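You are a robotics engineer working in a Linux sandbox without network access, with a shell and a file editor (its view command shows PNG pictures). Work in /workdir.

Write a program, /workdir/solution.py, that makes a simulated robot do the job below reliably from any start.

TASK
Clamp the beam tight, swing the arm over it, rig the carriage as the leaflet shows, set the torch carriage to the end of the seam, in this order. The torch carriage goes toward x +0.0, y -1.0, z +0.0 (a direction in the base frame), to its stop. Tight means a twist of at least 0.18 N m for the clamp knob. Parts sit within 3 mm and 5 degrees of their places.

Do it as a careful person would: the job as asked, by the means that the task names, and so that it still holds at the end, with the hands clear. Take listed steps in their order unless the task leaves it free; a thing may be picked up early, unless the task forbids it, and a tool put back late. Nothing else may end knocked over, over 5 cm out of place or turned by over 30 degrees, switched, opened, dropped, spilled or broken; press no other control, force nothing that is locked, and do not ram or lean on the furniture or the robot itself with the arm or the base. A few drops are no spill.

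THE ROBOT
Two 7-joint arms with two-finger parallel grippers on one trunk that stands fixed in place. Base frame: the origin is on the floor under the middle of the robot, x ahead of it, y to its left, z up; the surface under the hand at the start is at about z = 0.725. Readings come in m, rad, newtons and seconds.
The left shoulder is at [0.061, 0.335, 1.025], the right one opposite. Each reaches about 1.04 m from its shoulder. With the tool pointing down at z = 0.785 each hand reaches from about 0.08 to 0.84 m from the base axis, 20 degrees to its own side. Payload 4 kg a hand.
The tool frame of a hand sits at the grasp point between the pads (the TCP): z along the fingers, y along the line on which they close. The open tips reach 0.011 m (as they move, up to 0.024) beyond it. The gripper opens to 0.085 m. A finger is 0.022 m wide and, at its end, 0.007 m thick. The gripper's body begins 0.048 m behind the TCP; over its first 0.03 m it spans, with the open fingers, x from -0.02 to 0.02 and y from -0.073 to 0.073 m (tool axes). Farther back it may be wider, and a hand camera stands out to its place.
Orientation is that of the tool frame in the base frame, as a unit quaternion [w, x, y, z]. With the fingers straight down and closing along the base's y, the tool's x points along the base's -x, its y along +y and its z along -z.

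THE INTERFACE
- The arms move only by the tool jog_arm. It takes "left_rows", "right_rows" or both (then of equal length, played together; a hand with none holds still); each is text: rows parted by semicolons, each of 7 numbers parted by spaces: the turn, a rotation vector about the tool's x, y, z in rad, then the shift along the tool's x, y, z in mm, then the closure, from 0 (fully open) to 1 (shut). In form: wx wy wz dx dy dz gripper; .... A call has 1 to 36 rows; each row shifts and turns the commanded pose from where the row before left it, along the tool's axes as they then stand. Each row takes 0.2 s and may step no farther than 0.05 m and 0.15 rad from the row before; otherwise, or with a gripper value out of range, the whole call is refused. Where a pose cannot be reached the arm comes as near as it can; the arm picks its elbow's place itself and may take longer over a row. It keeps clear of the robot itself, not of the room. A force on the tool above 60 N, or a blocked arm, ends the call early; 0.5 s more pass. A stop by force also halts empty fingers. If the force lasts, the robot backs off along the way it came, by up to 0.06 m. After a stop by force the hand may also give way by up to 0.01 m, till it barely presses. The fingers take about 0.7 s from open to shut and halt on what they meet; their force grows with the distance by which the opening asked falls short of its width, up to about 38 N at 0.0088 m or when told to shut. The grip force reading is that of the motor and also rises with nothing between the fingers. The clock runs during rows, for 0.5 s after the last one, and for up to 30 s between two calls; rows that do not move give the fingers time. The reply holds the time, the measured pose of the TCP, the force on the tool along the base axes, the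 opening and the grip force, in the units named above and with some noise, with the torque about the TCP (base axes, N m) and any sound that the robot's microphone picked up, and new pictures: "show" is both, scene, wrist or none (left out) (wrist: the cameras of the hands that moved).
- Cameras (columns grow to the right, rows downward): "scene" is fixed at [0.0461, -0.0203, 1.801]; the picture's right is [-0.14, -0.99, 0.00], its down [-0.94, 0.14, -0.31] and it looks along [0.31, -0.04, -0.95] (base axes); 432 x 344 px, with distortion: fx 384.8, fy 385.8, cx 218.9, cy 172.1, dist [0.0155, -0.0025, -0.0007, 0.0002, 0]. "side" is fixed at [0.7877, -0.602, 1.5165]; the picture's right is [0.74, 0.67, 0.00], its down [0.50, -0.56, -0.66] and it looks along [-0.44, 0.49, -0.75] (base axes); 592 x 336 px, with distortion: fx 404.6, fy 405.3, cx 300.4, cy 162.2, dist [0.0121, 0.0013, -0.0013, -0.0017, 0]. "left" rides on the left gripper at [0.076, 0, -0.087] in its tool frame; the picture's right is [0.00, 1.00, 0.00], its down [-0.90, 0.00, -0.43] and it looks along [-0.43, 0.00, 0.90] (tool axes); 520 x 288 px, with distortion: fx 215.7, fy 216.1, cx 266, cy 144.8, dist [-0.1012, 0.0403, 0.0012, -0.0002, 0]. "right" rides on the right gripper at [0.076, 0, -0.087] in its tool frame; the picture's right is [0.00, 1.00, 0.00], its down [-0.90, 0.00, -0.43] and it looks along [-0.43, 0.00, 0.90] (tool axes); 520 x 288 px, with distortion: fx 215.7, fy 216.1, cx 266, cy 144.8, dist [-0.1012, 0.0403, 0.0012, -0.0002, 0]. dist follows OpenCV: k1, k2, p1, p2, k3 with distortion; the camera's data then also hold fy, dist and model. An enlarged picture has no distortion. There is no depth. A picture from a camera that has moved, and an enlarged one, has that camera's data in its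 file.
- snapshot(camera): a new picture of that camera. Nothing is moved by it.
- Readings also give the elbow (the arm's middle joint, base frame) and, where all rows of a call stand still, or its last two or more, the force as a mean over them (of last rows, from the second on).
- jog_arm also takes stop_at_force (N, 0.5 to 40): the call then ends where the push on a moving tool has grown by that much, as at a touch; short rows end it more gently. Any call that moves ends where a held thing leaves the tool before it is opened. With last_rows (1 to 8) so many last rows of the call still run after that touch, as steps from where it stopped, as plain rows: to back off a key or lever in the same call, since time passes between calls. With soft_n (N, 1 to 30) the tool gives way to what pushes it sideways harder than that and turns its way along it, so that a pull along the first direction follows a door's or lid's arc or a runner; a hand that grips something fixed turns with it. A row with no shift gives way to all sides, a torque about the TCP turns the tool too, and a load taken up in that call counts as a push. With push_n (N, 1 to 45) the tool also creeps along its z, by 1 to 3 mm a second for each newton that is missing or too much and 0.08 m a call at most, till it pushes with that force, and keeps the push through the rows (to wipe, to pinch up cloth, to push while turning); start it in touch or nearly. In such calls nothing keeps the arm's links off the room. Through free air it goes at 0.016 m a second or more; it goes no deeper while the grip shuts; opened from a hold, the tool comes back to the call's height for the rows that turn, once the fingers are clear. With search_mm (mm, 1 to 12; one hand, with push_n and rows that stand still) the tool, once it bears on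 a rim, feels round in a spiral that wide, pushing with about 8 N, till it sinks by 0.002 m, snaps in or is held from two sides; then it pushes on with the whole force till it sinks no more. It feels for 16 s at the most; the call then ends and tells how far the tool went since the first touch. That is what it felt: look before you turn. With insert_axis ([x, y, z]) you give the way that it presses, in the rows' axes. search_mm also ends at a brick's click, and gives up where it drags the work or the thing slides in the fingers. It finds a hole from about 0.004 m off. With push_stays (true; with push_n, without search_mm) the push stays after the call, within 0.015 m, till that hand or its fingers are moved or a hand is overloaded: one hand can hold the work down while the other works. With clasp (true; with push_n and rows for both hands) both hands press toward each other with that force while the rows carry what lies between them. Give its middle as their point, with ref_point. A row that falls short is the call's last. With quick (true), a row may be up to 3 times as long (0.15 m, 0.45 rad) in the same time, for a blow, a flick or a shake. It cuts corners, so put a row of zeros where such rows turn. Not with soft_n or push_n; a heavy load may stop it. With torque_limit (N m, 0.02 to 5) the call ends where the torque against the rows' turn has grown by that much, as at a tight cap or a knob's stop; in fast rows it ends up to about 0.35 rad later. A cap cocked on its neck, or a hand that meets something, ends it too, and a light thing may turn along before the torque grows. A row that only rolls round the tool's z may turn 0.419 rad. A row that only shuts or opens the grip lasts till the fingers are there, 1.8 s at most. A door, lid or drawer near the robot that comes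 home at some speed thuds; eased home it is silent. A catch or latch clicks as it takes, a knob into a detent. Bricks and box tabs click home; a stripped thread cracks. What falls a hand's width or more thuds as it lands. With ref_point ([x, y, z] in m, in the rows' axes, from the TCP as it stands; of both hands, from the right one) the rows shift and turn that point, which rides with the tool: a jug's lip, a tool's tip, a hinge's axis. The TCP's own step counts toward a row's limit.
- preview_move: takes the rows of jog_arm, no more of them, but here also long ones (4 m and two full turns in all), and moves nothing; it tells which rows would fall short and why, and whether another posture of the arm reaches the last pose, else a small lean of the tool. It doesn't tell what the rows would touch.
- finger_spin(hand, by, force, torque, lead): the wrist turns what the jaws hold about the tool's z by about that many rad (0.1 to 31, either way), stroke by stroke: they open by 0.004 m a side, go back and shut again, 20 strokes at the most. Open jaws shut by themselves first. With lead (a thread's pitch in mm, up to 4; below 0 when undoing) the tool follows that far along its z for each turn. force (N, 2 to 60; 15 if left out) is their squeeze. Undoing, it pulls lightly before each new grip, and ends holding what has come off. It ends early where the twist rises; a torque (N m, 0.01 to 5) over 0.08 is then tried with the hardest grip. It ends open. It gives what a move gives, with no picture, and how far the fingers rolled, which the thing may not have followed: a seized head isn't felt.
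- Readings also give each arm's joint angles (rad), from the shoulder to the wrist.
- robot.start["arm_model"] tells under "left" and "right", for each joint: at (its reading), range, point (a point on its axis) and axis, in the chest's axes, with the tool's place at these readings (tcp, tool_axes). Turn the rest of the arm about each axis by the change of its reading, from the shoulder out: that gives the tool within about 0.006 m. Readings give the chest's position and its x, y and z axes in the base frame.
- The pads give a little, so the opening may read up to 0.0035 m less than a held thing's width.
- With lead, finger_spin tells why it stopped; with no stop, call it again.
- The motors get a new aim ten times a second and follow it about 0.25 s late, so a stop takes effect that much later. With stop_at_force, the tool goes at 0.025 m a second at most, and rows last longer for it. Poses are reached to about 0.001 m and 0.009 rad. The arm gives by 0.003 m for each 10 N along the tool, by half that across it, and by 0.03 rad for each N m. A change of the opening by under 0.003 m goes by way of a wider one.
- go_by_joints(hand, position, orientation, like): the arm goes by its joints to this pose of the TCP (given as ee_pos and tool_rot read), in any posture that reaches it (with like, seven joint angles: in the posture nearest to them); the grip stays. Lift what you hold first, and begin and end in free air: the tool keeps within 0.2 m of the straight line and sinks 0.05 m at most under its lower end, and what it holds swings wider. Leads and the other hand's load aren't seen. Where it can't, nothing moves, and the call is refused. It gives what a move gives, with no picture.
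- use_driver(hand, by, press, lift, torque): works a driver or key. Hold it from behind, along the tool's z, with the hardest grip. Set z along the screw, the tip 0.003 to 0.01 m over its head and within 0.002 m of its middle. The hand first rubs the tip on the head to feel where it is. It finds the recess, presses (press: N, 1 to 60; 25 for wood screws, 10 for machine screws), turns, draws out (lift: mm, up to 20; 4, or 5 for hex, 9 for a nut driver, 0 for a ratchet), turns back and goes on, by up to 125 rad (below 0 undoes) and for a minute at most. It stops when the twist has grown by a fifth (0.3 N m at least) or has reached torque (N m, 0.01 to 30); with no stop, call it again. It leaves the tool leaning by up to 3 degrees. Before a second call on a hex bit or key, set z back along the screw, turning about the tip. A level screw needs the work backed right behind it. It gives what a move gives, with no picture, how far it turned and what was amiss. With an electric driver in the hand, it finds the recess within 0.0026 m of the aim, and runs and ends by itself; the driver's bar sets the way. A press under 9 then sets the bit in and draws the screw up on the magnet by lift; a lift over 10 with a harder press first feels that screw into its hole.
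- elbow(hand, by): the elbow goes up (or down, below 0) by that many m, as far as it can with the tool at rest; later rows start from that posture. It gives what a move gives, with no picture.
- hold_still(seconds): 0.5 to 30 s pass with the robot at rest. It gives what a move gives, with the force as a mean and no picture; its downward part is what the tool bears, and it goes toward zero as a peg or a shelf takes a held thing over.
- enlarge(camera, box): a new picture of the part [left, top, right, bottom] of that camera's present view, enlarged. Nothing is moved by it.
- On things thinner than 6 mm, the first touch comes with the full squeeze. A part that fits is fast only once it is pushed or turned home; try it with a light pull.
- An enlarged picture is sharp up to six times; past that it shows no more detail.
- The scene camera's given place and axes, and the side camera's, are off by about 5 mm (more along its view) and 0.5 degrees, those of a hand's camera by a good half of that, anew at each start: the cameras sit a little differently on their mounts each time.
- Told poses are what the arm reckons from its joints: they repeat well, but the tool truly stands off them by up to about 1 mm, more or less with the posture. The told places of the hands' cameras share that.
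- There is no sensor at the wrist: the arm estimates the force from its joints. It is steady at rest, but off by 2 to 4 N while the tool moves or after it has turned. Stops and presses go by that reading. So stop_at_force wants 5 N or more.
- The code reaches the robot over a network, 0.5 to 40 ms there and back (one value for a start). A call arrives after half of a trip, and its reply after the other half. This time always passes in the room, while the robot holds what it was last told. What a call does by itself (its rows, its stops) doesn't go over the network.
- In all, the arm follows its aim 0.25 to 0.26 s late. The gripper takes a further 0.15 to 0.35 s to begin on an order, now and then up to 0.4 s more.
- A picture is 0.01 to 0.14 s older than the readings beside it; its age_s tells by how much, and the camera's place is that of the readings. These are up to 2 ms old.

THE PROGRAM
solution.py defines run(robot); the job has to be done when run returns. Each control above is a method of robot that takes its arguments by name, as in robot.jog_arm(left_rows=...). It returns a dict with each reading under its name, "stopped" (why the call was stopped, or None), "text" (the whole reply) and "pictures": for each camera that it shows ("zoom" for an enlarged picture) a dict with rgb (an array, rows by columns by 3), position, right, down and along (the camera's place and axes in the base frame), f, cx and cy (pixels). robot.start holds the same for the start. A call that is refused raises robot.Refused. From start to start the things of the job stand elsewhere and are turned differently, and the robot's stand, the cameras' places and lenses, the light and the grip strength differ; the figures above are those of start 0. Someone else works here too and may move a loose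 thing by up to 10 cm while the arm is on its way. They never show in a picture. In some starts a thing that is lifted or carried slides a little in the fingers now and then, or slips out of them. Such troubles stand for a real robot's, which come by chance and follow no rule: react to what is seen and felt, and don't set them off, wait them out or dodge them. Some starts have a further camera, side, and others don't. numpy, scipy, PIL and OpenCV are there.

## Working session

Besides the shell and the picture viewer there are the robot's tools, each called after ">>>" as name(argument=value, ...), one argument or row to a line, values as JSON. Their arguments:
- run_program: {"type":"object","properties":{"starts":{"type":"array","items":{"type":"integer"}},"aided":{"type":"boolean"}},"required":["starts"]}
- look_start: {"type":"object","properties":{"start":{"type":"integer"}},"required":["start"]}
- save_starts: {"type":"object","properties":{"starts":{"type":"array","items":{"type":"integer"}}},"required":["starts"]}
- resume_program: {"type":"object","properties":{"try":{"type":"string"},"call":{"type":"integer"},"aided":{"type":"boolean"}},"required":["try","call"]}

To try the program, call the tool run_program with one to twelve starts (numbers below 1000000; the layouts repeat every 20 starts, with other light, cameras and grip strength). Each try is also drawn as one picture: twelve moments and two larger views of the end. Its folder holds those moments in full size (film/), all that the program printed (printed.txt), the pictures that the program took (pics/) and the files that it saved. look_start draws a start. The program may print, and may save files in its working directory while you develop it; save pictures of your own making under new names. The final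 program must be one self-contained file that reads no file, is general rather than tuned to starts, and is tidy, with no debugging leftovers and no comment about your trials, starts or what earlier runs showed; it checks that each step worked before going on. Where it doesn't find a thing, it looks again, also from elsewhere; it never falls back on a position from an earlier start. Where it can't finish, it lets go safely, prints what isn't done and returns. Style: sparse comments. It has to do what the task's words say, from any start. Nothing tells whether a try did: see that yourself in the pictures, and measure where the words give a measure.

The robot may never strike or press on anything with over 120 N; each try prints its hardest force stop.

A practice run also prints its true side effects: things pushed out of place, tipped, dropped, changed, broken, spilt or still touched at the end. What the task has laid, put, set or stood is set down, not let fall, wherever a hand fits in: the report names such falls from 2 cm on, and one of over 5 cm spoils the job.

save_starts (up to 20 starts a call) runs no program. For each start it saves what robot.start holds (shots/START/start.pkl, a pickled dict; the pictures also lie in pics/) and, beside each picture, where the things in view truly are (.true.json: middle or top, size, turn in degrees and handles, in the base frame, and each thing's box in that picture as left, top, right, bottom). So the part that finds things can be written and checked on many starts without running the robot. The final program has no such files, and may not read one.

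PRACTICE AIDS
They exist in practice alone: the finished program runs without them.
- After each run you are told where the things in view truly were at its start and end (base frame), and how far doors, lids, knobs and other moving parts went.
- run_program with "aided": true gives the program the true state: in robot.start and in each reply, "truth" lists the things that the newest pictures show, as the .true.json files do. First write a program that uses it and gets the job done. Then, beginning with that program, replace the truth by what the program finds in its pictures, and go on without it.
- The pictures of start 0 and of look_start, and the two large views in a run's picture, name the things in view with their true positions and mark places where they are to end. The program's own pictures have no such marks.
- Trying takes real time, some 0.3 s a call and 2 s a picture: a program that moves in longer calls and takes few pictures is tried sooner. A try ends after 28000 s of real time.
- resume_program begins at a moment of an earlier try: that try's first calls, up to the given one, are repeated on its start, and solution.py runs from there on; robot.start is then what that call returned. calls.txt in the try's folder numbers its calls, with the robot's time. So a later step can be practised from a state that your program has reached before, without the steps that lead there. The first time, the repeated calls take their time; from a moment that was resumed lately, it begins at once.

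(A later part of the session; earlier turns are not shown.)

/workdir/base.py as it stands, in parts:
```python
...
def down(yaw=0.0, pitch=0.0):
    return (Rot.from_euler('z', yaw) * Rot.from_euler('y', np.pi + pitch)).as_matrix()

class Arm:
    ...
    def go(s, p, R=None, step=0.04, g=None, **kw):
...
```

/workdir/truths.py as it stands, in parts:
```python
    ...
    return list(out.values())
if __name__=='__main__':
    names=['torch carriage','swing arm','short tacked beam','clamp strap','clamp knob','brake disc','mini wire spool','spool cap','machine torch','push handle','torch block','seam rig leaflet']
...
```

>>> run_program(
  starts=[6],
)

```text
start 6: the program ran to its end; ended at 8 s after 11 calls; force stops 0; side effects: none; picture: runs/003_start6/film.png
truly, at the start (base frame, m): short tacked beam middle [0.341, -0.016, 0.737], turned -89.0 degrees; clamp strap middle [0.425, 0.291, 0.731], turned 82.0 degrees; clamp strap middle [0.358, -0.291, 0.731], turned 26.0 degrees; brake disc middle [0.466, 0.426, 0.73], turned -80.0 degrees; mini wire spool middle [0.662, 0.349, 0.738], turned 42.0 degrees; clamp knob middle [0.405, 0.355, 0.733], turned -42.0 degrees; clamp knob middle [0.414, -0.366, 0.733], turned 152.0 degrees; machine torch middle [0.495, -0.279, 0.798], turned -82.0 degrees; push handle middle [0.504, -0.344, 0.835], turned -82.0 degrees; spool cap middle [0.59, 0.294, 0.733], turned 19.0 degrees; torch carriage middle [0.561, 0.125, 0.767], slid to 0.0 (shut 0.0, open 0.22); swing arm middle [0.561, 0.065, 0.861], turned to 0.0 degrees (shut 0.0, open 90.0); torch block middle [0.499, -0.309, 0.771], turned -82.0 degrees; seam rig leaflet middle [0.732, -0.042, 0.858], turned -90.0 degrees
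truly, at the end (base frame, m): short tacked beam middle [0.341, -0.016, 0.737], turned -89.0 degrees; clamp strap middle [0.425, 0.291, 0.731], turned 82.0 degrees; clamp strap middle [0.358, -0.291, 0.731], turned 26.0 degrees; brake disc middle [0.466, 0.426, 0.73], turned -80.0 degrees; mini wire spool middle [0.662, 0.349, 0.738], turned 42.0 degrees; clamp knob middle [0.405, 0.355, 0.733], turned -42.0 degrees; clamp knob middle [0.414, -0.366, 0.733], turned 152.0 degrees; machine torch middle [0.495, -0.279, 0.798], turned -82.0 degrees; push handle middle [0.504, -0.344, 0.835], turned -82.0 degrees; spool cap middle [0.59, 0.294, 0.733], turned 19.0 degrees; torch carriage middle [0.561, 0.125, 0.767], slid to 0.0 (shut 0.0, open 0.22); torch block middle [0.499, -0.309, 0.771], turned -82.0 degrees
truly, parts that move: torch carriage slides from 0 (shut) to 220 (open) mm: 0 at the start, 0 to 0 on the way, 0 at the end; swing arm turns from 0 (shut) to 90 (open) degrees: 0 at the start, 0 to 0 on the way, 0 at the end
3.061]
left_elbow: [0.137, 0.482, 1.41]
right_ee_pos: [0.5605, -0.0399, 1.1199]
right_tool_rot: [0.174, 0.002, 0.985, -0.001]
right_contact_force: [-1.8, 0.9, -0.9]
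right_torque: [-0.2, -0.38, -0.14]
right_grip_width: 0.0852
right_grip_force: 0.1
right_joint angles: [0.113, 0.634, -1.108, 1.101, 0.867, 1.525, 2.101]
right_elbow: [0.304, -0.311, 1.3668]
right joints allow a turn about the tool's z of: [5.585, -1.047]
chest position: [0.0001, 0.0001, 1.025]
chest axes: [[1.0, 0.0001, 0.0], [-0.0001, 1.0, 0.0], [0.0, 0.0, 1.0]]
taken dict_keys(['stopped', 'text', 'taken', 'pictures'])
1.37 times; it has an f, cx and cy of its own {'position': array([ 0.4585, -0.0385,  1.1756]), 'right': array([ 0.0055,  1.    , -0.0018]), 'down': array([ 0.7017, -0.0026,  0.7124]), 'along': array([ 0.7124, -0.0052, -0.7017]), 'f': 294.5, 'cx': 261.3, 'cy': 210.6, 'age_s': 0.107, 'rgb': (289, 520, 3)}
right go [ 0.45 -0.45  1.12] err [ 1.2 -0.9 -0.3] [-0.004 -0.004 -0.006] None
2.16 times; it has an f, cx and cy of its own {'position': array([ 0.054 , -0.0775,  1.7641]), 'right': array([ 0.1186, -0.9929,  0.    ]), 'down': array([-0.9397, -0.1122, -0.3231]), 'along': array([ 0.3208,  0.0383, -0.9464]), 'f': 855.8, 'cx': 192.0, 'cy': 375.4, 'age_s': 0.136, 'rgb': (343, 432, 3)}
4.33 times; it has an f, cx and cy of its own {'position': array([ 0.054 , -0.0775,  1.7641]), 'right': array([ 0.1186, -0.9929,  0.    ]), 'down': array([-0.9397, -0.1122, -0.3231]), 'along': array([ 0.3208,  0.0383, -0.9464]), 'f': 1712.4, 'cx': 383.9, 'cy': 751.2, 'age_s': 0.113, 'rgb': (343, 432, 3)}
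4.33 times; it has an f, cx and cy of its own {'position': array([ 0.054 , -0.0775,  1.7641]), 'right': array([ 0.1186, -0.9929,  0.    ]), 'down': array([-0.9397, -0.1122, -0.3231]), 'along': array([ 0.3208,  0.0383, -0.9464]), 'f': 1713.8, 'cx': -48.1, 'cy': 751.8, 'age_s': 0.113, 'rgb': (343, 432, 3)}
4.33 times; it has an f, cx and cy of its own {'position': array([ 0.054 , -0.0775,  1.7641]), 'right': array([ 0.1186, -0.9929,  0.    ]), 'down': array([-0.9397, -0.1122, -0.3231]), 'along': array([ 0.3208,  0.0383, -0.9464]), 'f': 1711.0, 'cx': 383.9, 'cy': 568.2, 'age_s': 0.133, 'rgb': (343, 432, 3)}
4.33 times; it has an f, cx and cy of its own {'position': array([ 0.054 , -0.0775,  1.7641]), 'right': array([ 0.1186, -0.9929,  0.    ]), 'down': array([-0.9397, -0.1122, -0.3231]), 'along': array([ 0.3208,  0.0383, -0.9464]), 'f': 1712.4, 'cx': -48.1, 'cy': 568.3, 'age_s': 0.11, 'rgb': (343, 432, 3)}
```

```bash
cd /workdir; ls -R runs/003_start6; head -60 runs/003_start6/printed.txt; cat runs/003_start6/calls.txt | cut -c1-200
```

```text
runs/003_start6:
calls.txt
film
film.png
pics
printed.txt
solution.py

runs/003_start6/film:
00_0s.png
01_0s.png
02_5s.png
03_5s.png
04_5s.png
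05_5s.png
06_8s.png
07_8s.png
08_8s.png
09_8s.png
10_8s.png
11_8s.png

runs/003_start6/pics:
000_left.json
000_left.png
000_right.json
000_right.png
000_scene.json
000_scene.png
000_side.json
000_side.png
004_right.json
004_right.png
005_zoom.json
005_zoom.png
007_scene.json
007_scene.png
008_zoom.json
008_zoom.png
009_zoom.json
009_zoom.png
010_zoom.json
010_zoom.png
011_zoom.json
011_zoom.png
012_zoom.json
012_zoom.png
left go [0.45 0.45 1.1 ] err [0.2 0.3 0.2] [ 0.004 -0.002 -0.   ] None
time_s: 2.8
left_ee_pos: [0.4502, 0.4503, 1.1002]
left_tool_rot: [0.001, 0.0, 1.0, -0.002]
left_contact_force: [1.5, -1.9, -1.5]
left_torque: [0.29, 0.3, 0.08]
left_grip_width: 0.0852
left_grip_force: 0.1
left_joint angles: [-1.052, 0.431, -1.164, 1.398, 0.391, 1.562, 3.063]
left_elbow: [0.1369, 0.483, 1.41]
right_ee_pos: [0.4427, -0.3155, 1.104]
right_tool_rot: [0.0, 0.0, 1.0, 0.0]
right_contact_force: [-1.3, 1.1, 0.1]
right_torque: [-0.18, -0.17, 0.12]
right_grip_width: 0.0852
right_grip_force: 0.0
right_joint angles: [-0.864, 0.506, -1.468, 1.461, 0.504, 1.618, 2.576]
right_elbow: [0.1809, -0.4879, 1.3961]
left joints allow a turn about the tool's z of: [0.524, -6.283]
chest position: [0.0001, 0.0, 1.025]
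chest axes: [[1.0, 0.0001, 0.0], [-0.0001, 1.0, 0.0001], [0.0, -0.0001, 1.0]]
dict_keys(['stopped', 'text', 'time_s', 'left_ee_pos', 'left_tool_rot', 'left_contact_force', 'left_torque', 'left_grip_width', 'left_grip_force', 'left_joint angles', 'left_elbow', 'right_ee_pos', 'right_tool_rot', 'right_contact_force', 'right_torque', 'right_grip_width', 'right_grip_force', 'right_joint angles', 'right_elbow', "left joints allow a turn about the tool's z of", 'chest position', 'chest axes', 'pictures'])
right go [ 0.56 -0.04  1.12] err [ 0.5  0.1 -0.1] [0.0027 0.0003 0.0036] None
time_s: 5.0
left_ee_pos: [0.45, 0.4505, 1.0999]
left_tool_rot: [0.0, 0.0, 1.0, 0.0]
left_contact_force: [1.4, -1.4, -0.9]
left_torque: [0.15, 0.25, 0.07]
left_grip_width: 0.0852
left_grip_force: 0.1
left_joint angles: [-1.045, 0.429, -1.159, 1.4, 0.391, 1.562, 3.061]
left_elbow: [0.137, 0.482, 1.41]
right_ee_pos: [0.5605, -0.0399, 1.1199]
right_tool_rot: [0.174, 0.002, 0.985, -0.001]
right_contact_force: [-1.8, 0.9, -0.9]
right_torque: [-0.2, -0.38, -0.14]
right_grip_width: 0.0852
right_grip_force: 0.1
right_joint angles: [0.113, 0.634, -1.108, 1.101, 0.867, 1.525, 2.101]
right_elbow: [0.304, -0.311, 1.3668]
right joints allow a turn about the tool's z of: [5.585, -1.047]
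chest position: [0.0001, 0.0001, 1.025]
chest axes: [[1.0, 0.0001, 0.0], [-0.0001, 1.0, 0.0], [0.0, 0.0, 1.0]]
taken dict_keys(['stopped', 'text', 'taken', 'pictures'])
1.37 times; it has an f, cx and cy of its own {'position': array([ 0.4585, -0.0385,  1.1756]), 'right': array([ 0.0055,  1.    , -0.0018]), 'down': array([ 0.7017, -0.0026,  0.7124]), 'along': array([ 0.7124, -0.0052, -0.7017]), 'f': 294.5, 'cx': 261.3, 'cy': 210.6, 'age_s': 0.107, 'rgb': (289, 520, 3)}
right go [ 0.45 -0.45  1.12] err [ 1.2 -0.9 -0.3] [-0.004 -0.004 -0.006] None
2.16 times; it has an f, cx and cy of its own {'position': array([ 0.054 , -0.0775,  1.7641]), 'right': array([ 0.1186, -0.9929,  0.    ]), 'down': array([-0.9397, -0.1122, -0.3231]), 'along': array([ 0.3208,  0.0383, -0.9464]), 'f': 855.8, 'cx': 192.0, 'cy': 375.4, 'age_s': 0.136, 'rgb': (343, 432, 3)}
4.33 times; it has an f, cx and cy of its own {'position': array([ 0.054 , -0.0775,  1.7641]), 'right': array([ 0.1186, -0.9929,  0.    ]), 'down': array([-0.9397, -0.1122, -0.3231]), 'along': array([ 0.3208,  0.0383, -0.9464]), 'f': 1712.4, 'cx': 383.9, 'cy': 751.2, 'age_s': 0.113, 'rgb': (343, 432, 3)}
4.33 times; it has an f, cx and cy of its own {'position': array([ 0.054 , -0.0775,  1.7641]), 'right': array([ 0.1186, -0.9929,  0.    ]), 'down': array([-0.9397, -0.1122, -0.3231]), 'along': array([ 0.3208,  0.0383, -0.9464]), 'f': 1713.8, 'cx': -48.1, 'cy': 751.8, 'age_s': 0.113, 'rgb': (343, 432, 3)}
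4.33 times; it has an f, cx and cy of its own {'position': array([ 0.054 , -0.0775,  1.7641]), 'right': array([ 0.1186, -0.9929,  0.    ]), 'down': array([-0.9397, -0.1122, -0.3231]), 'along': array([ 0.3208,  0.0383, -0.9464]), 'f': 1711.0, 'cx': 383.9, 'cy': 568.2, 'age_s': 0.133, 'rgb': (343, 432, 3)}
4.33 times; it has an f, cx and cy of its own {'position': array([ 0.054 , -0.0775,  1.7641]), 'right': array([ 0.1186, -0.9929,  0.    ]), 'down': array([-0.9397, -0.1122, -0.3231]), 'along': array([ 0.3208,  0.0383, -0.9464]), 'f': 1712.4, 'cx': -48.1, 'cy': 568.3, 'age_s': 0.11, 'rgb': (343, 432, 3)}
1 2.8 s jog_arm
2 5.0 s jog_arm
3 5.0 s snapshot
4 5.0 s enlarge
5 7.7 s jog_arm
6 7.7 s snapshot
7 7.7 s enlarge
8 7.8 s enlarge
9 7.8 s enlarge
10 7.8 s enlarge
11 7.8 s enlarge
```

View /workdir/runs/003_start6/film.png

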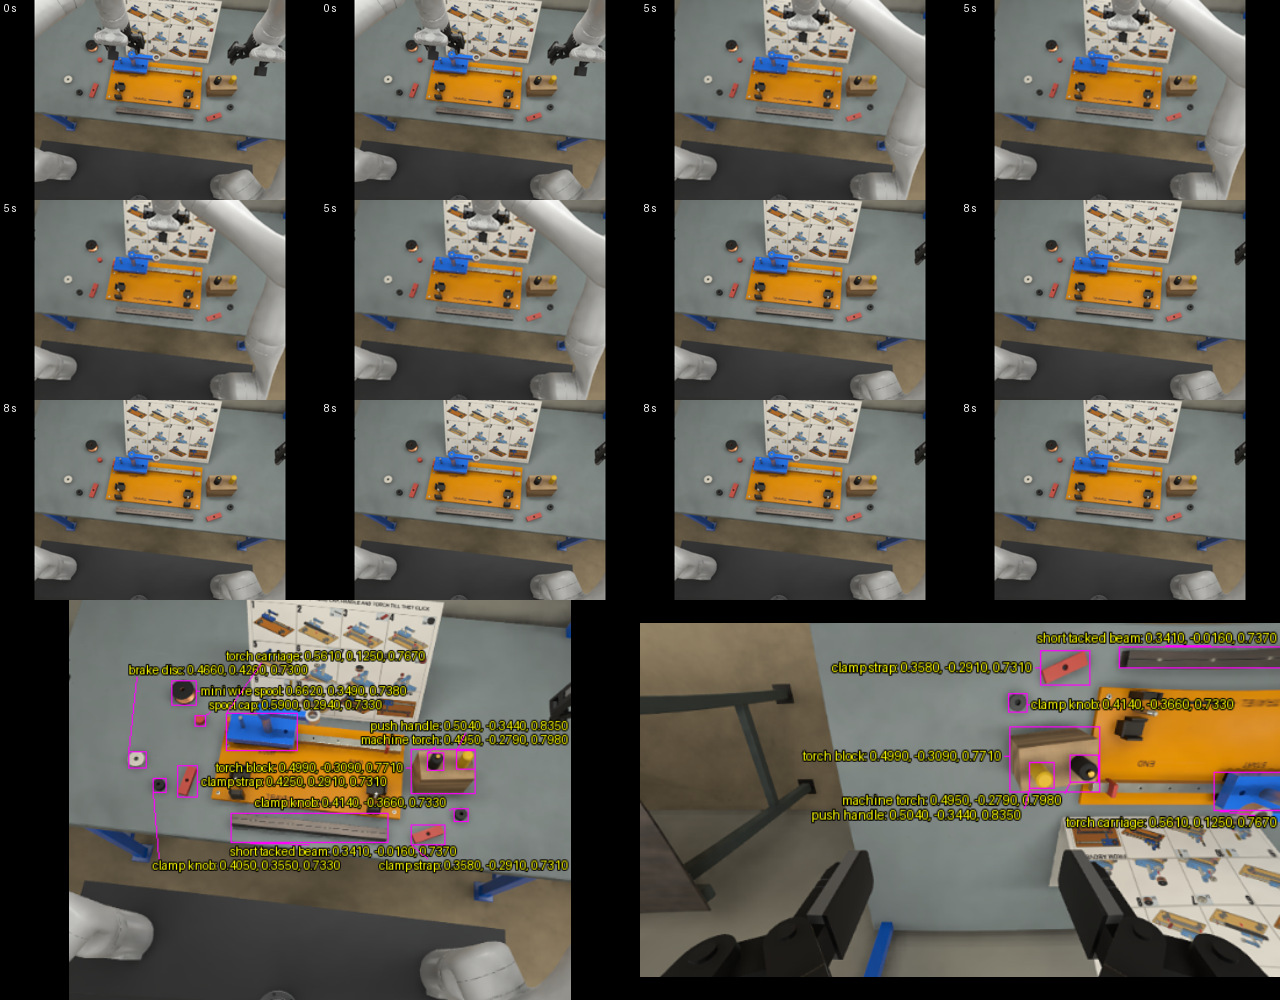

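```bash
cd /workdir; cat > mont.py <<'E'
import sys,cv2,numpy as np
def mont(ims,cols,out,scale=1.0,labels=None):
    ims=[cv2.resize(i,None,fx=scale,fy=scale,interpolation=cv2.INTER_CUBIC if scale>1 else cv2.INTER_AREA) for i in ims]
    h=max(i.shape[0] for i in ims); w=max(i.shape[1] for i in ims)
    rows=(len(ims)+cols-1)//cols
    g=np.zeros((rows*h,cols*w,3),np.uint8)
    for k,i in enumerate(ims):
        if i.ndim==2: i=cv2.cvtColor(i,cv2.COLOR_GRAY2BGR)
        i=i.copy()
        if labels: cv2.putText(i,str(labels[k]),(3,14),0,0.45,(0,255,255),1)
        g[k//cols*h:k//cols*h+i.shape[0],k%cols*w:k%cols*w+i.shape[1]]=i
    cv2.imwrite(out,g)
if __name__=='__main__':
    cols=int(sys.argv[1]); sc=float(sys.argv[2]); fl=sys.argv[3]=='r'
    ims=[cv2.imread(f) for f in sys.argv[4:]]
    if fl: ims=[i[::-1,::-1] for i in ims]
    mont(ims,cols,'/workdir/pics/m.png',sc,[f.split('/')[-1][:-4] for f in sys.argv[4:]])
E
python3 mont.py 2 1.7 n runs/003_start6/pics/0{09,10,11,12}_zoom.png
```

```text
(no output)
```

View /workdir/pics/m.png

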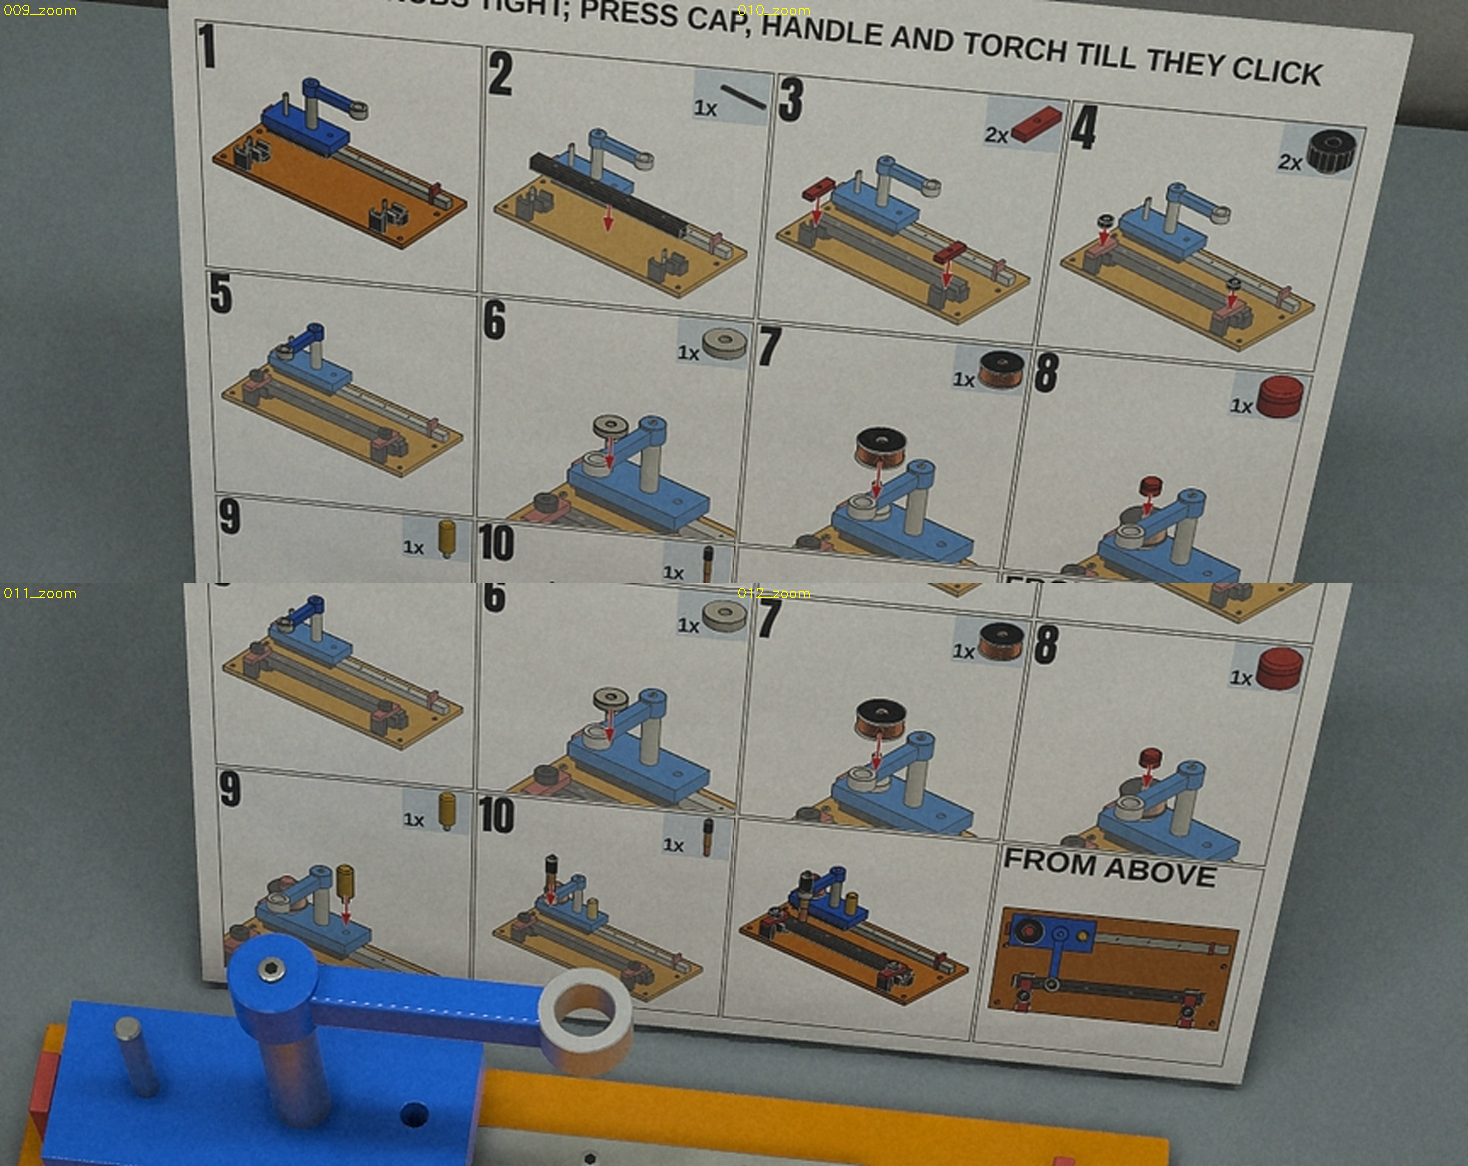

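```bash
cd /workdir; cat >> base.py <<'E'

CAM_P = np.array([0.076, 0, -0.087])
CAM_R = np.array([[0, 1, 0], [-0.903, 0, -0.4297], [-0.4297, 0, 0.903]]).T

def zoom(robot, a, X, size, tag=None):
    c = a.p + a.R @ CAM_P
    v = (a.R @ CAM_R).T @ (np.array(X) - c)
    x, y = v[:2] / v[2]
    r2 = x * x + y * y
    k = 1 - 0.1012 * r2 + 0.0403 * r2 * r2
    u, w = 266 + 215.7 * x * k, 144.8 + 216.1 * y * k
    h = max(24, 216 * size / 2 / v[2])
    box = [int(max(0, u - h * 1.8)), int(max(0, w - h)), int(min(520, u + h * 1.8)), int(min(288, w + h))]
    r = robot.enlarge(camera=a.side, box=box)
    print(tag, box, r['text'])
    return r['pictures']['zoom']

def look(robot, a, X, dist, yaw, pitch, size, tag=None, off=0.25):
    R = down(yaw, pitch)
    d = R @ CAM_R @ np.array([0, -np.sin(off), np.cos(off)])
    p = np.array(X) - d * dist - R @ CAM_P
    a.go(p, R)
    a.st['last'] = robot.hold_still(seconds=0.7)
    return zoom(robot, a, X, size, tag)
E
cat base.py > solution.py; cat >> solution.py <<'E'

def run(robot):
    st = {'last': robot.start}
    L, R = Arm(robot, 'left', st), Arm(robot, 'right', st)
    L.go(np.array([0.45, 0.45, 1.1]), down())
    O = np.array([0.5, 0, 0.725])
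    S = O + [-0.05, -0.15, 0.03]
    R.go(np.array([0.45, -0.15, 1.05]), down())
    look(robot, R, S, 0.3, 0, 0.69, 0.11, 'saddle top')
    look(robot, R, S, 0.3, 0, 0, 0.09, 'saddle')
    look(robot, R, S, 0.3, -1.57, 0, 0.07, 'saddle')
    look(robot, R, S, 0.36, -1.57, -0.3, 0.07, 'saddle')
    R.go(np.array([0.45, -0.15, 1.05]), down())
    look(robot, R, S, 0.36, 1.57, 0.3, 0.07, 'saddle')
    R.go(np.array([0.45, -0.3, 1.05]), down())
    look(robot, R, [0.358, -0.291, 0.731], 0.25, 0, 0.6, 0.07, 'strap')
    look(robot, R, [0.358, -0.291, 0.731], 0.25, 0, 0.0, 0.07, 'strap')
    look(robot, R, [0.414, -0.366, 0.733], 0.22, 0, 0.0, 0.04, 'knob')
    R.go(np.array([0.4, -0.3, 1.0]), down())
    look(robot, R, [0.499, -0.309, 0.83], 0.25, 0, 0.0, 0.09, 'block')
    look(robot, R, [0.499, -0.309, 0.83], 0.25, 0, 0.69, 0.09, 'block')
    R.go(np.array([0.45, -0.45, 1.1]), down())
    look(robot, L, [0.466, 0.426, 0.73], 0.2, 0, 0.0, 0.05, 'disc')
    look(robot, L, [0.662, 0.349, 0.738], 0.2, 0, 0.0, 0.07, 'spool')
    look(robot, L, [0.59, 0.294, 0.733], 0.2, 0, 0.0, 0.04, 'cap')
    L.go(np.array([0.5, 0.3, 1.0]), down())
    look(robot, L, [0.561, 0.125, 0.81], 0.3, 0, 0.0, 0.14, 'carriage')
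    look(robot, L, [0.561, 0.10, 0.81], 0.3, 0, 0.69, 0.14, 'carriage')
    look(robot, L, [0.45, 0.15, 0.755], 0.33, 0, 0.69, 0.11, 'saddle L')
    look(robot, L, [0.341, 0.12, 0.74], 0.3, -1.0, 0.2, 0.08, 'beam end')
    look(robot, L, [0.48, 0, 0.735], 0.42, 0, 0.69, 0.3, 'plate')
    robot.snapshot(camera='left')
E
```

```text
(no output)
```

>>> run_program(
  starts=[6],
  aided=true,
)

```text
start 6: the program ran to its end; ended at 70 s after 62 calls; force stops 0; side effects: none; picture: runs/004_start6/film.png
truly, at the start (base frame, m): short tacked beam middle [0.341, -0.016, 0.737], turned -89.0 degrees; clamp strap middle [0.425, 0.291, 0.731], turned 82.0 degrees; clamp strap middle [0.358, -0.291, 0.731], turned 26.0 degrees; brake disc middle [0.466, 0.426, 0.73], turned -80.0 degrees; mini wire spool middle [0.662, 0.349, 0.738], turned 42.0 degrees; clamp knob middle [0.405, 0.355, 0.733], turned -42.0 degrees; clamp knob middle [0.414, -0.366, 0.733], turned 152.0 degrees; machine torch middle [0.495, -0.279, 0.798], turned -82.0 degrees; push handle middle [0.504, -0.344, 0.835], turned -82.0 degrees; spool cap middle [0.59, 0.294, 0.733], turned 19.0 degrees; torch carriage middle [0.561, 0.125, 0.767], slid to 0.0 (shut 0.0, open 0.22); swing arm middle [0.561, 0.065, 0.861], turned to 0.0 degrees (shut 0.0, open 90.0); torch block middle [0.499, -0.309, 0.771], turned -82.0 degrees; seam rig leaflet middle [0.732, -0.042, 0.858], turned -90.0 degrees
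truly, at the end (base frame, m): short tacked beam middle [0.341, -0.016, 0.737], turned -89.0 degrees; clamp strap middle [0.425, 0.291, 0.731], turned 82.0 degrees; clamp strap middle [0.358, -0.291, 0.731], turned 26.0 degrees; brake disc middle [0.466, 0.426, 0.73], turned -80.0 degrees; mini wire spool middle [0.662, 0.349, 0.738], turned 42.0 degrees; clamp knob middle [0.405, 0.355, 0.733], turned -42.0 degrees; clamp knob middle [0.414, -0.366, 0.733], turned 152.0 degrees; machine torch middle [0.495, -0.279, 0.798], turned -82.0 degrees; push handle middle [0.505, -0.344, 0.835], turned -81.0 degrees; spool cap middle [0.59, 0.294, 0.733], turned 19.0 degrees; torch carriage middle [0.561, 0.125, 0.767], slid to 0.0 (shut 0.0, open 0.22); swing arm middle [0.561, 0.065, 0.861], turned to 0.0 degrees (shut 0.0, open 90.0); seam rig leaflet middle [0.732, -0.042, 0.858], turned -90.0 degrees; torch block middle [0.499, -0.309, 0.771], turned -82.0 degrees
truly, parts that move: torch carriage slides from 0 (shut) to 220 (open) mm: 0 at the start, 0 to 0 on the way, 0 at the end; swing arm turns from 0 (shut) to 90 (open) degrees: 0 at the start, 0 to 0 on the way, 0 at the end
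 0.1] [-0.002 -0.002 -0.004] None
right go [ 0.4501 -0.0651  1.0074] err [ -1.7 -10.7   3.4] [-0.03   -0.0348  0.1995] None
saddle [217, 68, 303, 116] 5.85 times; it has an f, cx and cy of its own
right go [ 0.45 -0.3   1.05] err [-0.1 -0.3  0.5] [-0.006  0.     0.   ] None
right go [ 0.4703 -0.291   0.846 ] err [-0.4 -0.2  4.2] [ 0.0104 -0.0052  0.0137] None
strap [212, 59, 323, 121] 4.52 times; it has an f, cx and cy of its own
right go [ 0.3858 -0.291   0.8893] err [ 0.9 -1.2 -2.5] [-0.018  0.01  -0.006] None
strap [208, 59, 321, 122] 4.45 times; it has an f, cx and cy of its own
right go [ 0.4476 -0.366   0.8619] err [-0.5 -0.7 -0.8] [-0.008 -0.002  0.   ] None
knob [222, 66, 308, 114] 5.85 times; it has an f, cx and cy of its own
right go [ 0.4 -0.3  1. ] err [0.3 0.8 0.1] [ 0.006 -0.002  0.006] None
right go [ 0.5268 -0.309   0.9883] err [-0.1  0.7 -1.6] [-0.     0.008 -0.002] None
block [193, 50, 338, 131] 3.44 times; it has an f, cx and cy of its own
right go [ 0.6212 -0.309   0.9344] err [-30.9  -0.2  18.2] [-0.0036 -0.2321 -0.0077] None
block [191, 50, 340, 132] 3.38 times; it has an f, cx and cy of its own
right go [ 0.45 -0.45  1.1 ] err [-1.4  1.5  0.4] [0.006 0.    0.006] None
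left go [0.5034 0.426  0.8392] err [0.3 1.8 0.7] [0. 0. 0.] None
disc [214, 61, 314, 117] 5.01 times; it has an f, cx and cy of its own
left go [0.6994 0.349  0.8472] err [-0.5  0.1 -0.2] [ 0.002  0.006 -0.   ] None
spool [195, 51, 335, 129] 3.58 times; it has an f, cx and cy of its own
left go [0.6274 0.294  0.8422] err [ 0.9 -1.2 -1.1] [0. 0. 0.] None
cap [223, 65, 310, 113] 5.85 times; it has an f, cx and cy of its own
left go [0.5 0.3 1. ] err [-0.7  0.5 -0.2] [ 0.    -0.004  0.   ] None
left go [0.5791 0.125  1.0174] err [ 0.7 -1.1 -0.1] [-0.004  0.004 -0.002] None
carriage [172, 37, 359, 141] 2.66 times; it has an f, cx and cy of its own
left go [0.707  0.1    0.9584] err [-81.3  16.3  38.7] [ 0.0058 -0.4413 -0.0043] None
carriage [157, 39, 350, 146] 2.58 times; it has an f, cx and cy of its own
left go [0.6102 0.15   0.9298] err [ 14.7 -32.9  64.9] [ 0.0005 -0.4314  0.0045] None
saddle L [219, 0, 355, 59] 3.63 times; it has an f, cx and cy of its own
left go [0.3729 0.0704 0.9396] err [-0.8 -0.4 -0.6] [-0.007   0.0002 -0.0006] None
beam end [212, 59, 319, 119] 4.68 times; it has an f, cx and cy of its own
left go [0.6831 0.     0.989 ] err [-159.5   35.8  -25.1] [-0.2244 -0.2318  0.4686] None
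plate [71, 55, 412, 245] 1.43 times; it has an f, cx and cy of its own
```

```bash
cd /workdir; head -12 runs/004_start6/printed.txt; ls runs/004_start6/pics/*zoom.png; python3 mont.py 3 1.15 r runs/004_start6/pics/*zoom.png
```

```text
left go [0.45 0.45 1.1 ] err [ 0.3 -1.3 -1.3] [0.    0.002 0.   ] None
right go [ 0.45 -0.15  1.05] err [ 0.9  0.6 -0.3] [0.006 0.    0.002] None
right go [ 0.596  -0.15    0.9034] err [-30.3   1.2  31.1] [-0.0038 -0.1433 -0.0014] None
saddle top [193, 58, 335, 137] 3.55 times; it has an f, cx and cy of its own
right go [ 0.4681 -0.15    0.9624] err [-0.7 -0.9 -0.5] [-0.002 -0.002  0.   ] None
saddle [206, 56, 326, 123] 4.18 times; it has an f, cx and cy of its own
right go [ 0.45   -0.1681  0.9624] err [0.5 0.  0.3] [ 0.0014  0.0014 -0.002 ] None
saddle [219, 64, 312, 116] 5.41 times; it has an f, cx and cy of its own
right go [ 0.4499 -0.0776  1.0113] err [-0.2  0.1  0. ] [-0.0012 -0.0024  0.001 ] None
saddle [222, 65, 309, 113] 5.85 times; it has an f, cx and cy of its own
right go [ 0.45 -0.15  1.05] err [ 0.1 -0.5  0.1] [-0.002 -0.002 -0.004] None
right go [ 0.4501 -0.0651  1.0074] err [ -1.7 -10.7   3.4] [-0.03   -0.0348  0.1995] None
runs/004_start6/pics/006_zoom.png
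runs/004_start6/pics/010_zoom.png
runs/004_start6/pics/013_zoom.png
runs/004_start6/pics/017_zoom.png
runs/004_start6/pics/022_zoom.png
runs/004_start6/pics/027_zoom.png
runs/004_start6/pics/030_zoom.png
runs/004_start6/pics/034_zoom.png
runs/004_start6/pics/039_zoom.png
runs/004_start6/pics/042_zoom.png
runs/004_start6/pics/047_zoom.png
runs/004_start6/pics/051_zoom.png
runs/004_start6/pics/054_zoom.png
runs/004_start6/pics/059_zoom.png
runs/004_start6/pics/063_zoom.png
runs/004_start6/pics/066_zoom.png
runs/004_start6/pics/070_zoom.png
runs/004_start6/pics/073_zoom.png
```

View /workdir/pics/m.png

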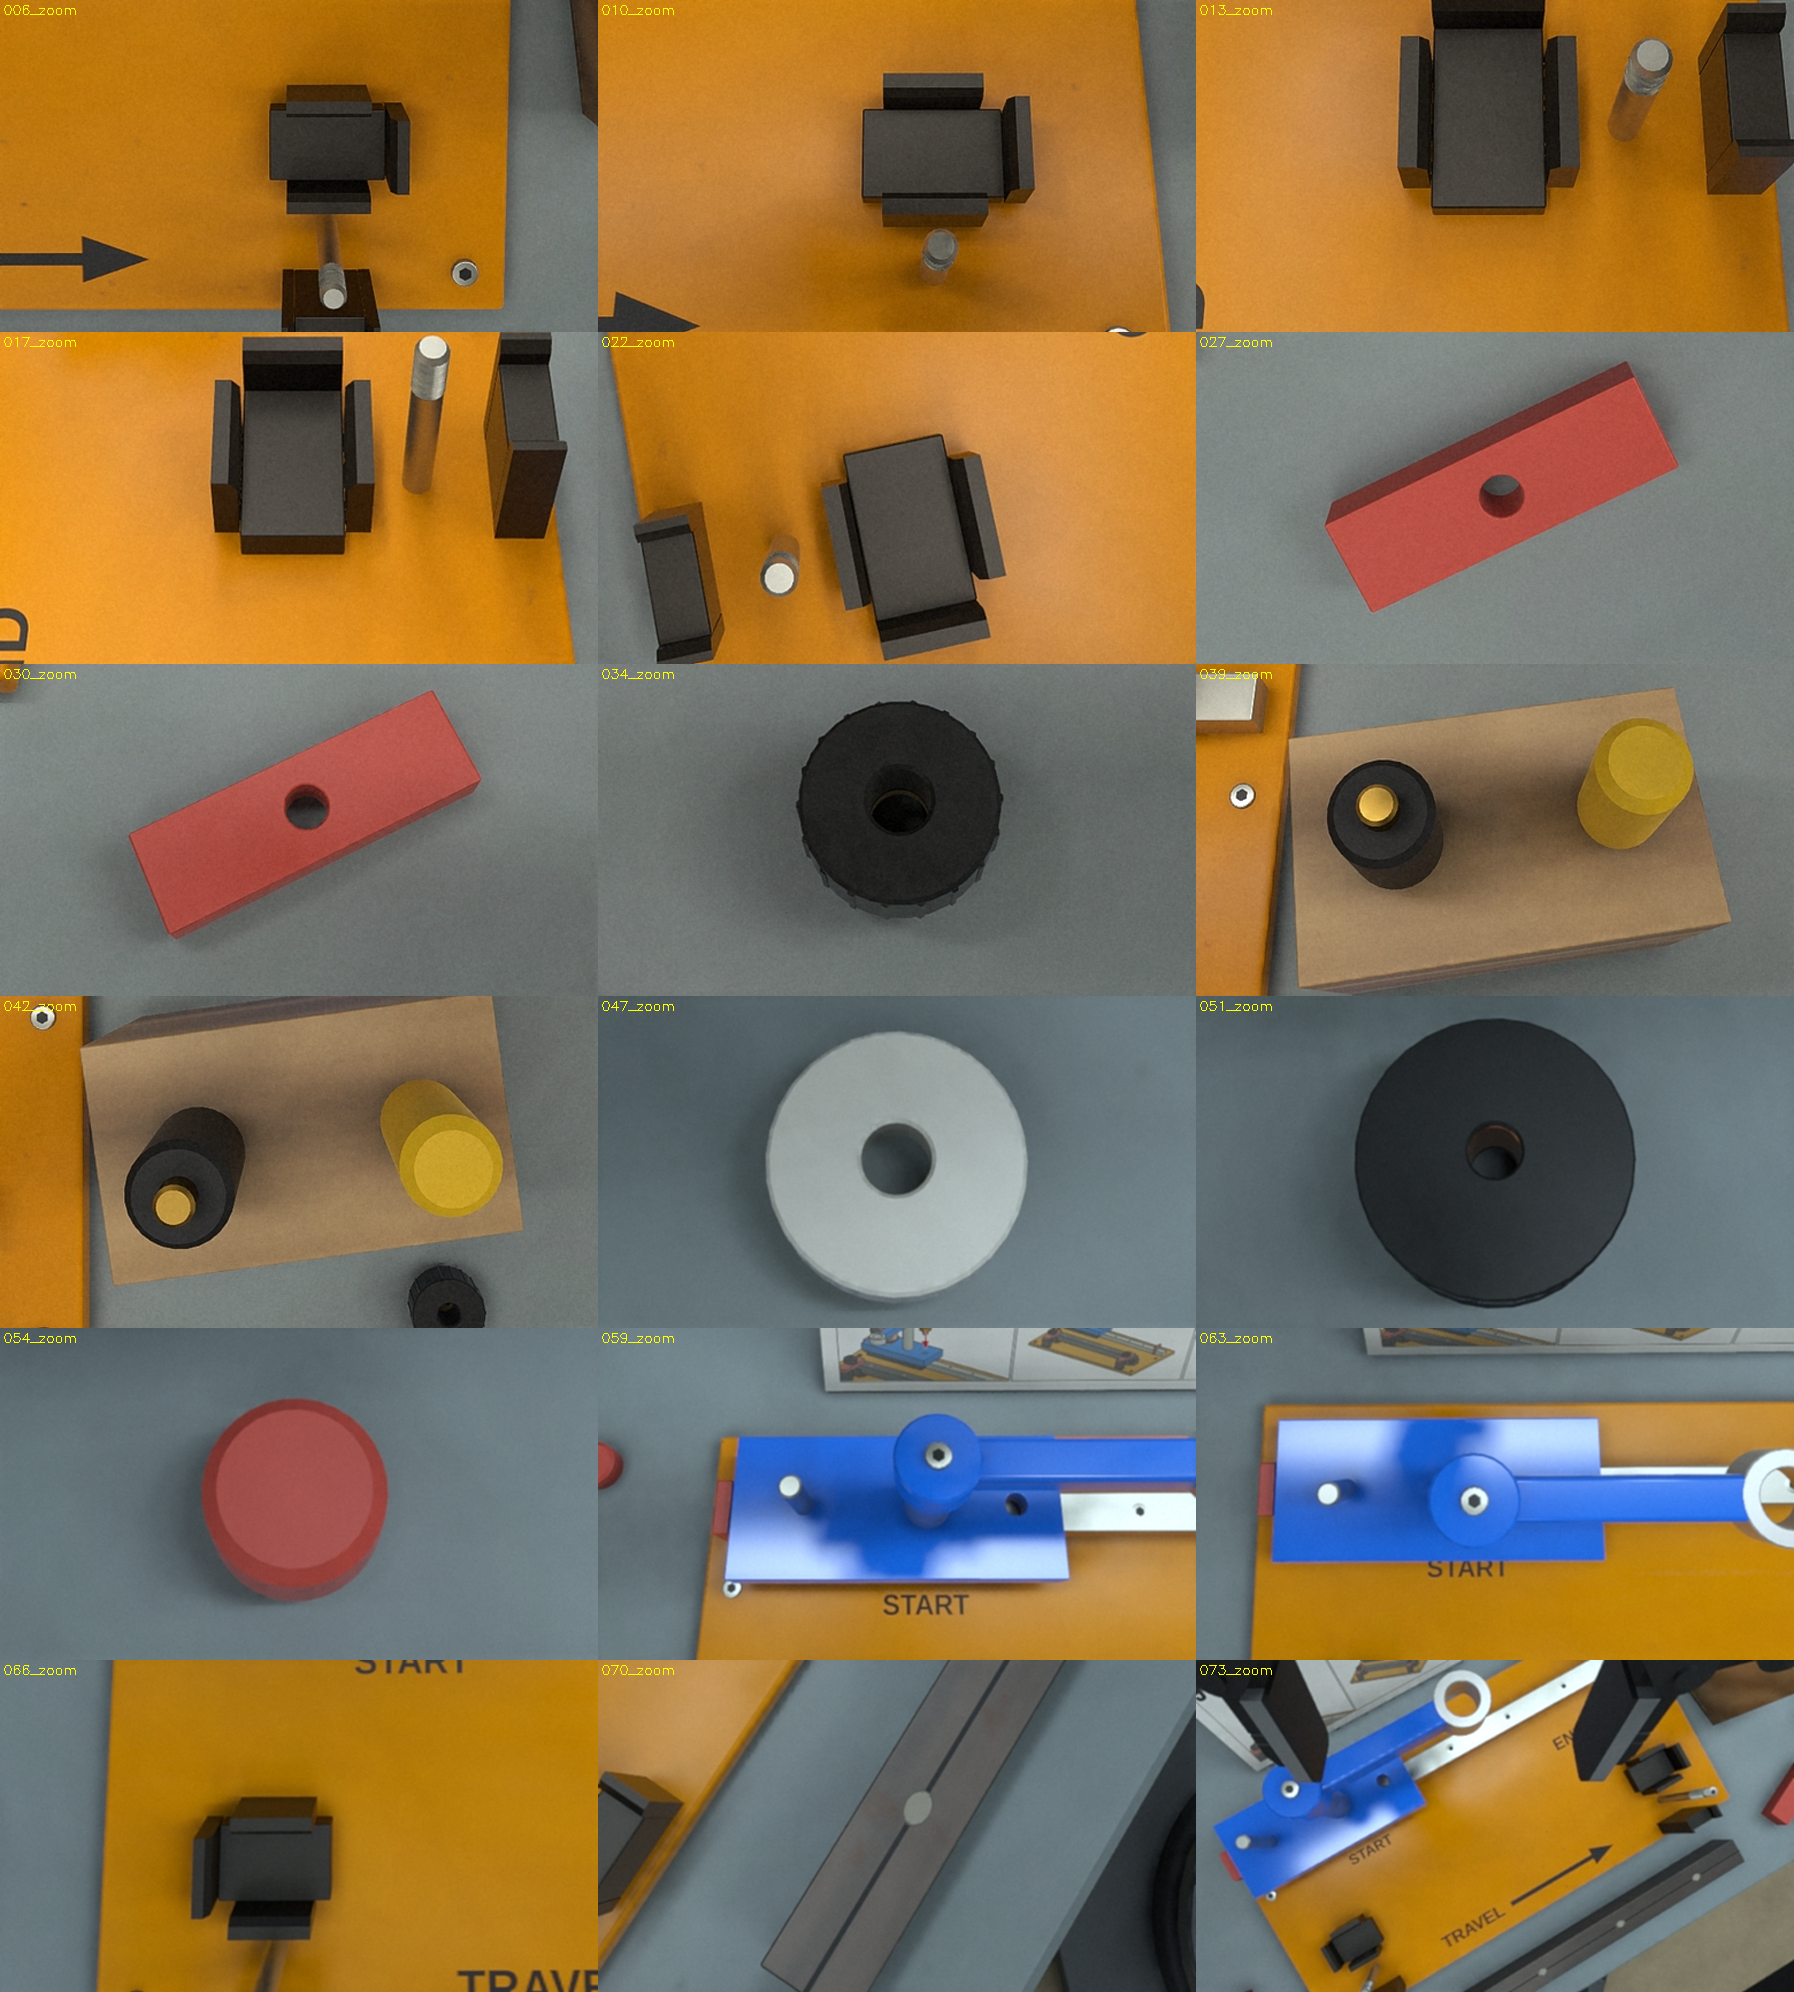

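```bash
cd /workdir; cat base.py > solution.py; cat >> solution.py <<'E'
import time
def run(robot):
    st = {'last': robot.start}
    L, R = Arm(robot, 'left', st), Arm(robot, 'right', st)
    def show(t, s='left'):
        r = st['last']; print(t, r['time_s'], r[s+'_ee_pos'], r[s+'_tool_rot'], r[s+'_contact_force'], r[s+'_grip_width'], r[s+'_grip_force'])
    show('start')
    for k in range(3):
        st['last'] = robot.jog_arm(left_rows=';'.join(['0 0 0 0 50 0 0'] * 2)); show('move100')
    for k in range(4):
        st['last'] = robot.jog_arm(left_rows='0 0 0 0 0 0 0'); show('zero')
    for g in (0.1, 0.2, 0.3, 0.4, 0.5, 0.6, 0.7, 0.8, 0.9, 1.0):
        st['last'] = robot.jog_arm(left_rows='0 0 0 0 0 0 %f' % g); show('g%.1f' % g)
        if g in (0.5, 1.0): robot.snapshot(camera='left')
    st['last'] = robot.jog_arm(left_rows='0 0 0 0 0 0 0'); show('open')
    print(robot.preview_move(left_rows='0 0 0 -600 0 0 0'))
    print(robot.preview_move(left_rows='0 0 -2 -100 0 0 0'))
    L.go(np.array([0.35, 0.55, 1.1]), down(1.0))
    pics = []
    def orbit(a, X, yaws, h, size, back=0.0):
        for y in yaws:
            Rm = down(y)
            p = np.array(X) + Rm @ np.array([back, 0, -h])
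            a.go(p, Rm)
            st['last'] = robot.hold_still(seconds=1.0)
            z = zoom(robot, a, X, size)
            z.update(side=a.side, p=a.p, R=a.R, q=st['last'][a.side + '_joint angles'], elbow=st['last'][a.side + '_elbow'])
            pics.append(z)
    orbit(R, [0.44, -0.16, 0.75], [0, -1.2, -2.4, -3.6, -4.7], 0.16, 0.14)
    orbit(R, [0.44, -0.16, 0.76], [-4.71], 0.14, 0.09, back=0.14)
    orbit(R, [0.55, -0.16, 0.75], [-4.71], 0.22, 0.12)
    R.go(np.array([0.5, 0, 1.1]))
    orbit(R, [0.5, 0, 0.74], [-4.71, -3.14, -1.57, 0], 0.36, 0.3, back=-0.03)
    orbit(R, [0.561, 0.07, 0.81], [0], 0.2, 0.16, back=0.1)
    R.go(np.array([0.35, -0.55, 1.1]), down(-1.0))
    orbit(L, [0.44, 0.16, 0.75], [0.3, 1.2, 2.4, 3.6, 4.7], 0.17, 0.14)
    orbit(L, [0.561, 0.13, 0.80], [4.71], 0.15, 0.16)
    orbit(L, [0.561, 0.13, 0.81], [4.71], 0.13, 0.16, back=0.14)
    L.go(np.array([0.5, 0, 1.1]))
    orbit(L, [0.5, 0, 0.74], [4.71, 3.14, 1.57], 0.36, 0.3, back=-0.03)
    orbit(L, [0.561, 0.05, 0.83], [1.57, 0], 0.16, 0.14)
    pickle.dump(pics, open('calib.pkl', 'wb'))
E
```

```text
(no output)
```

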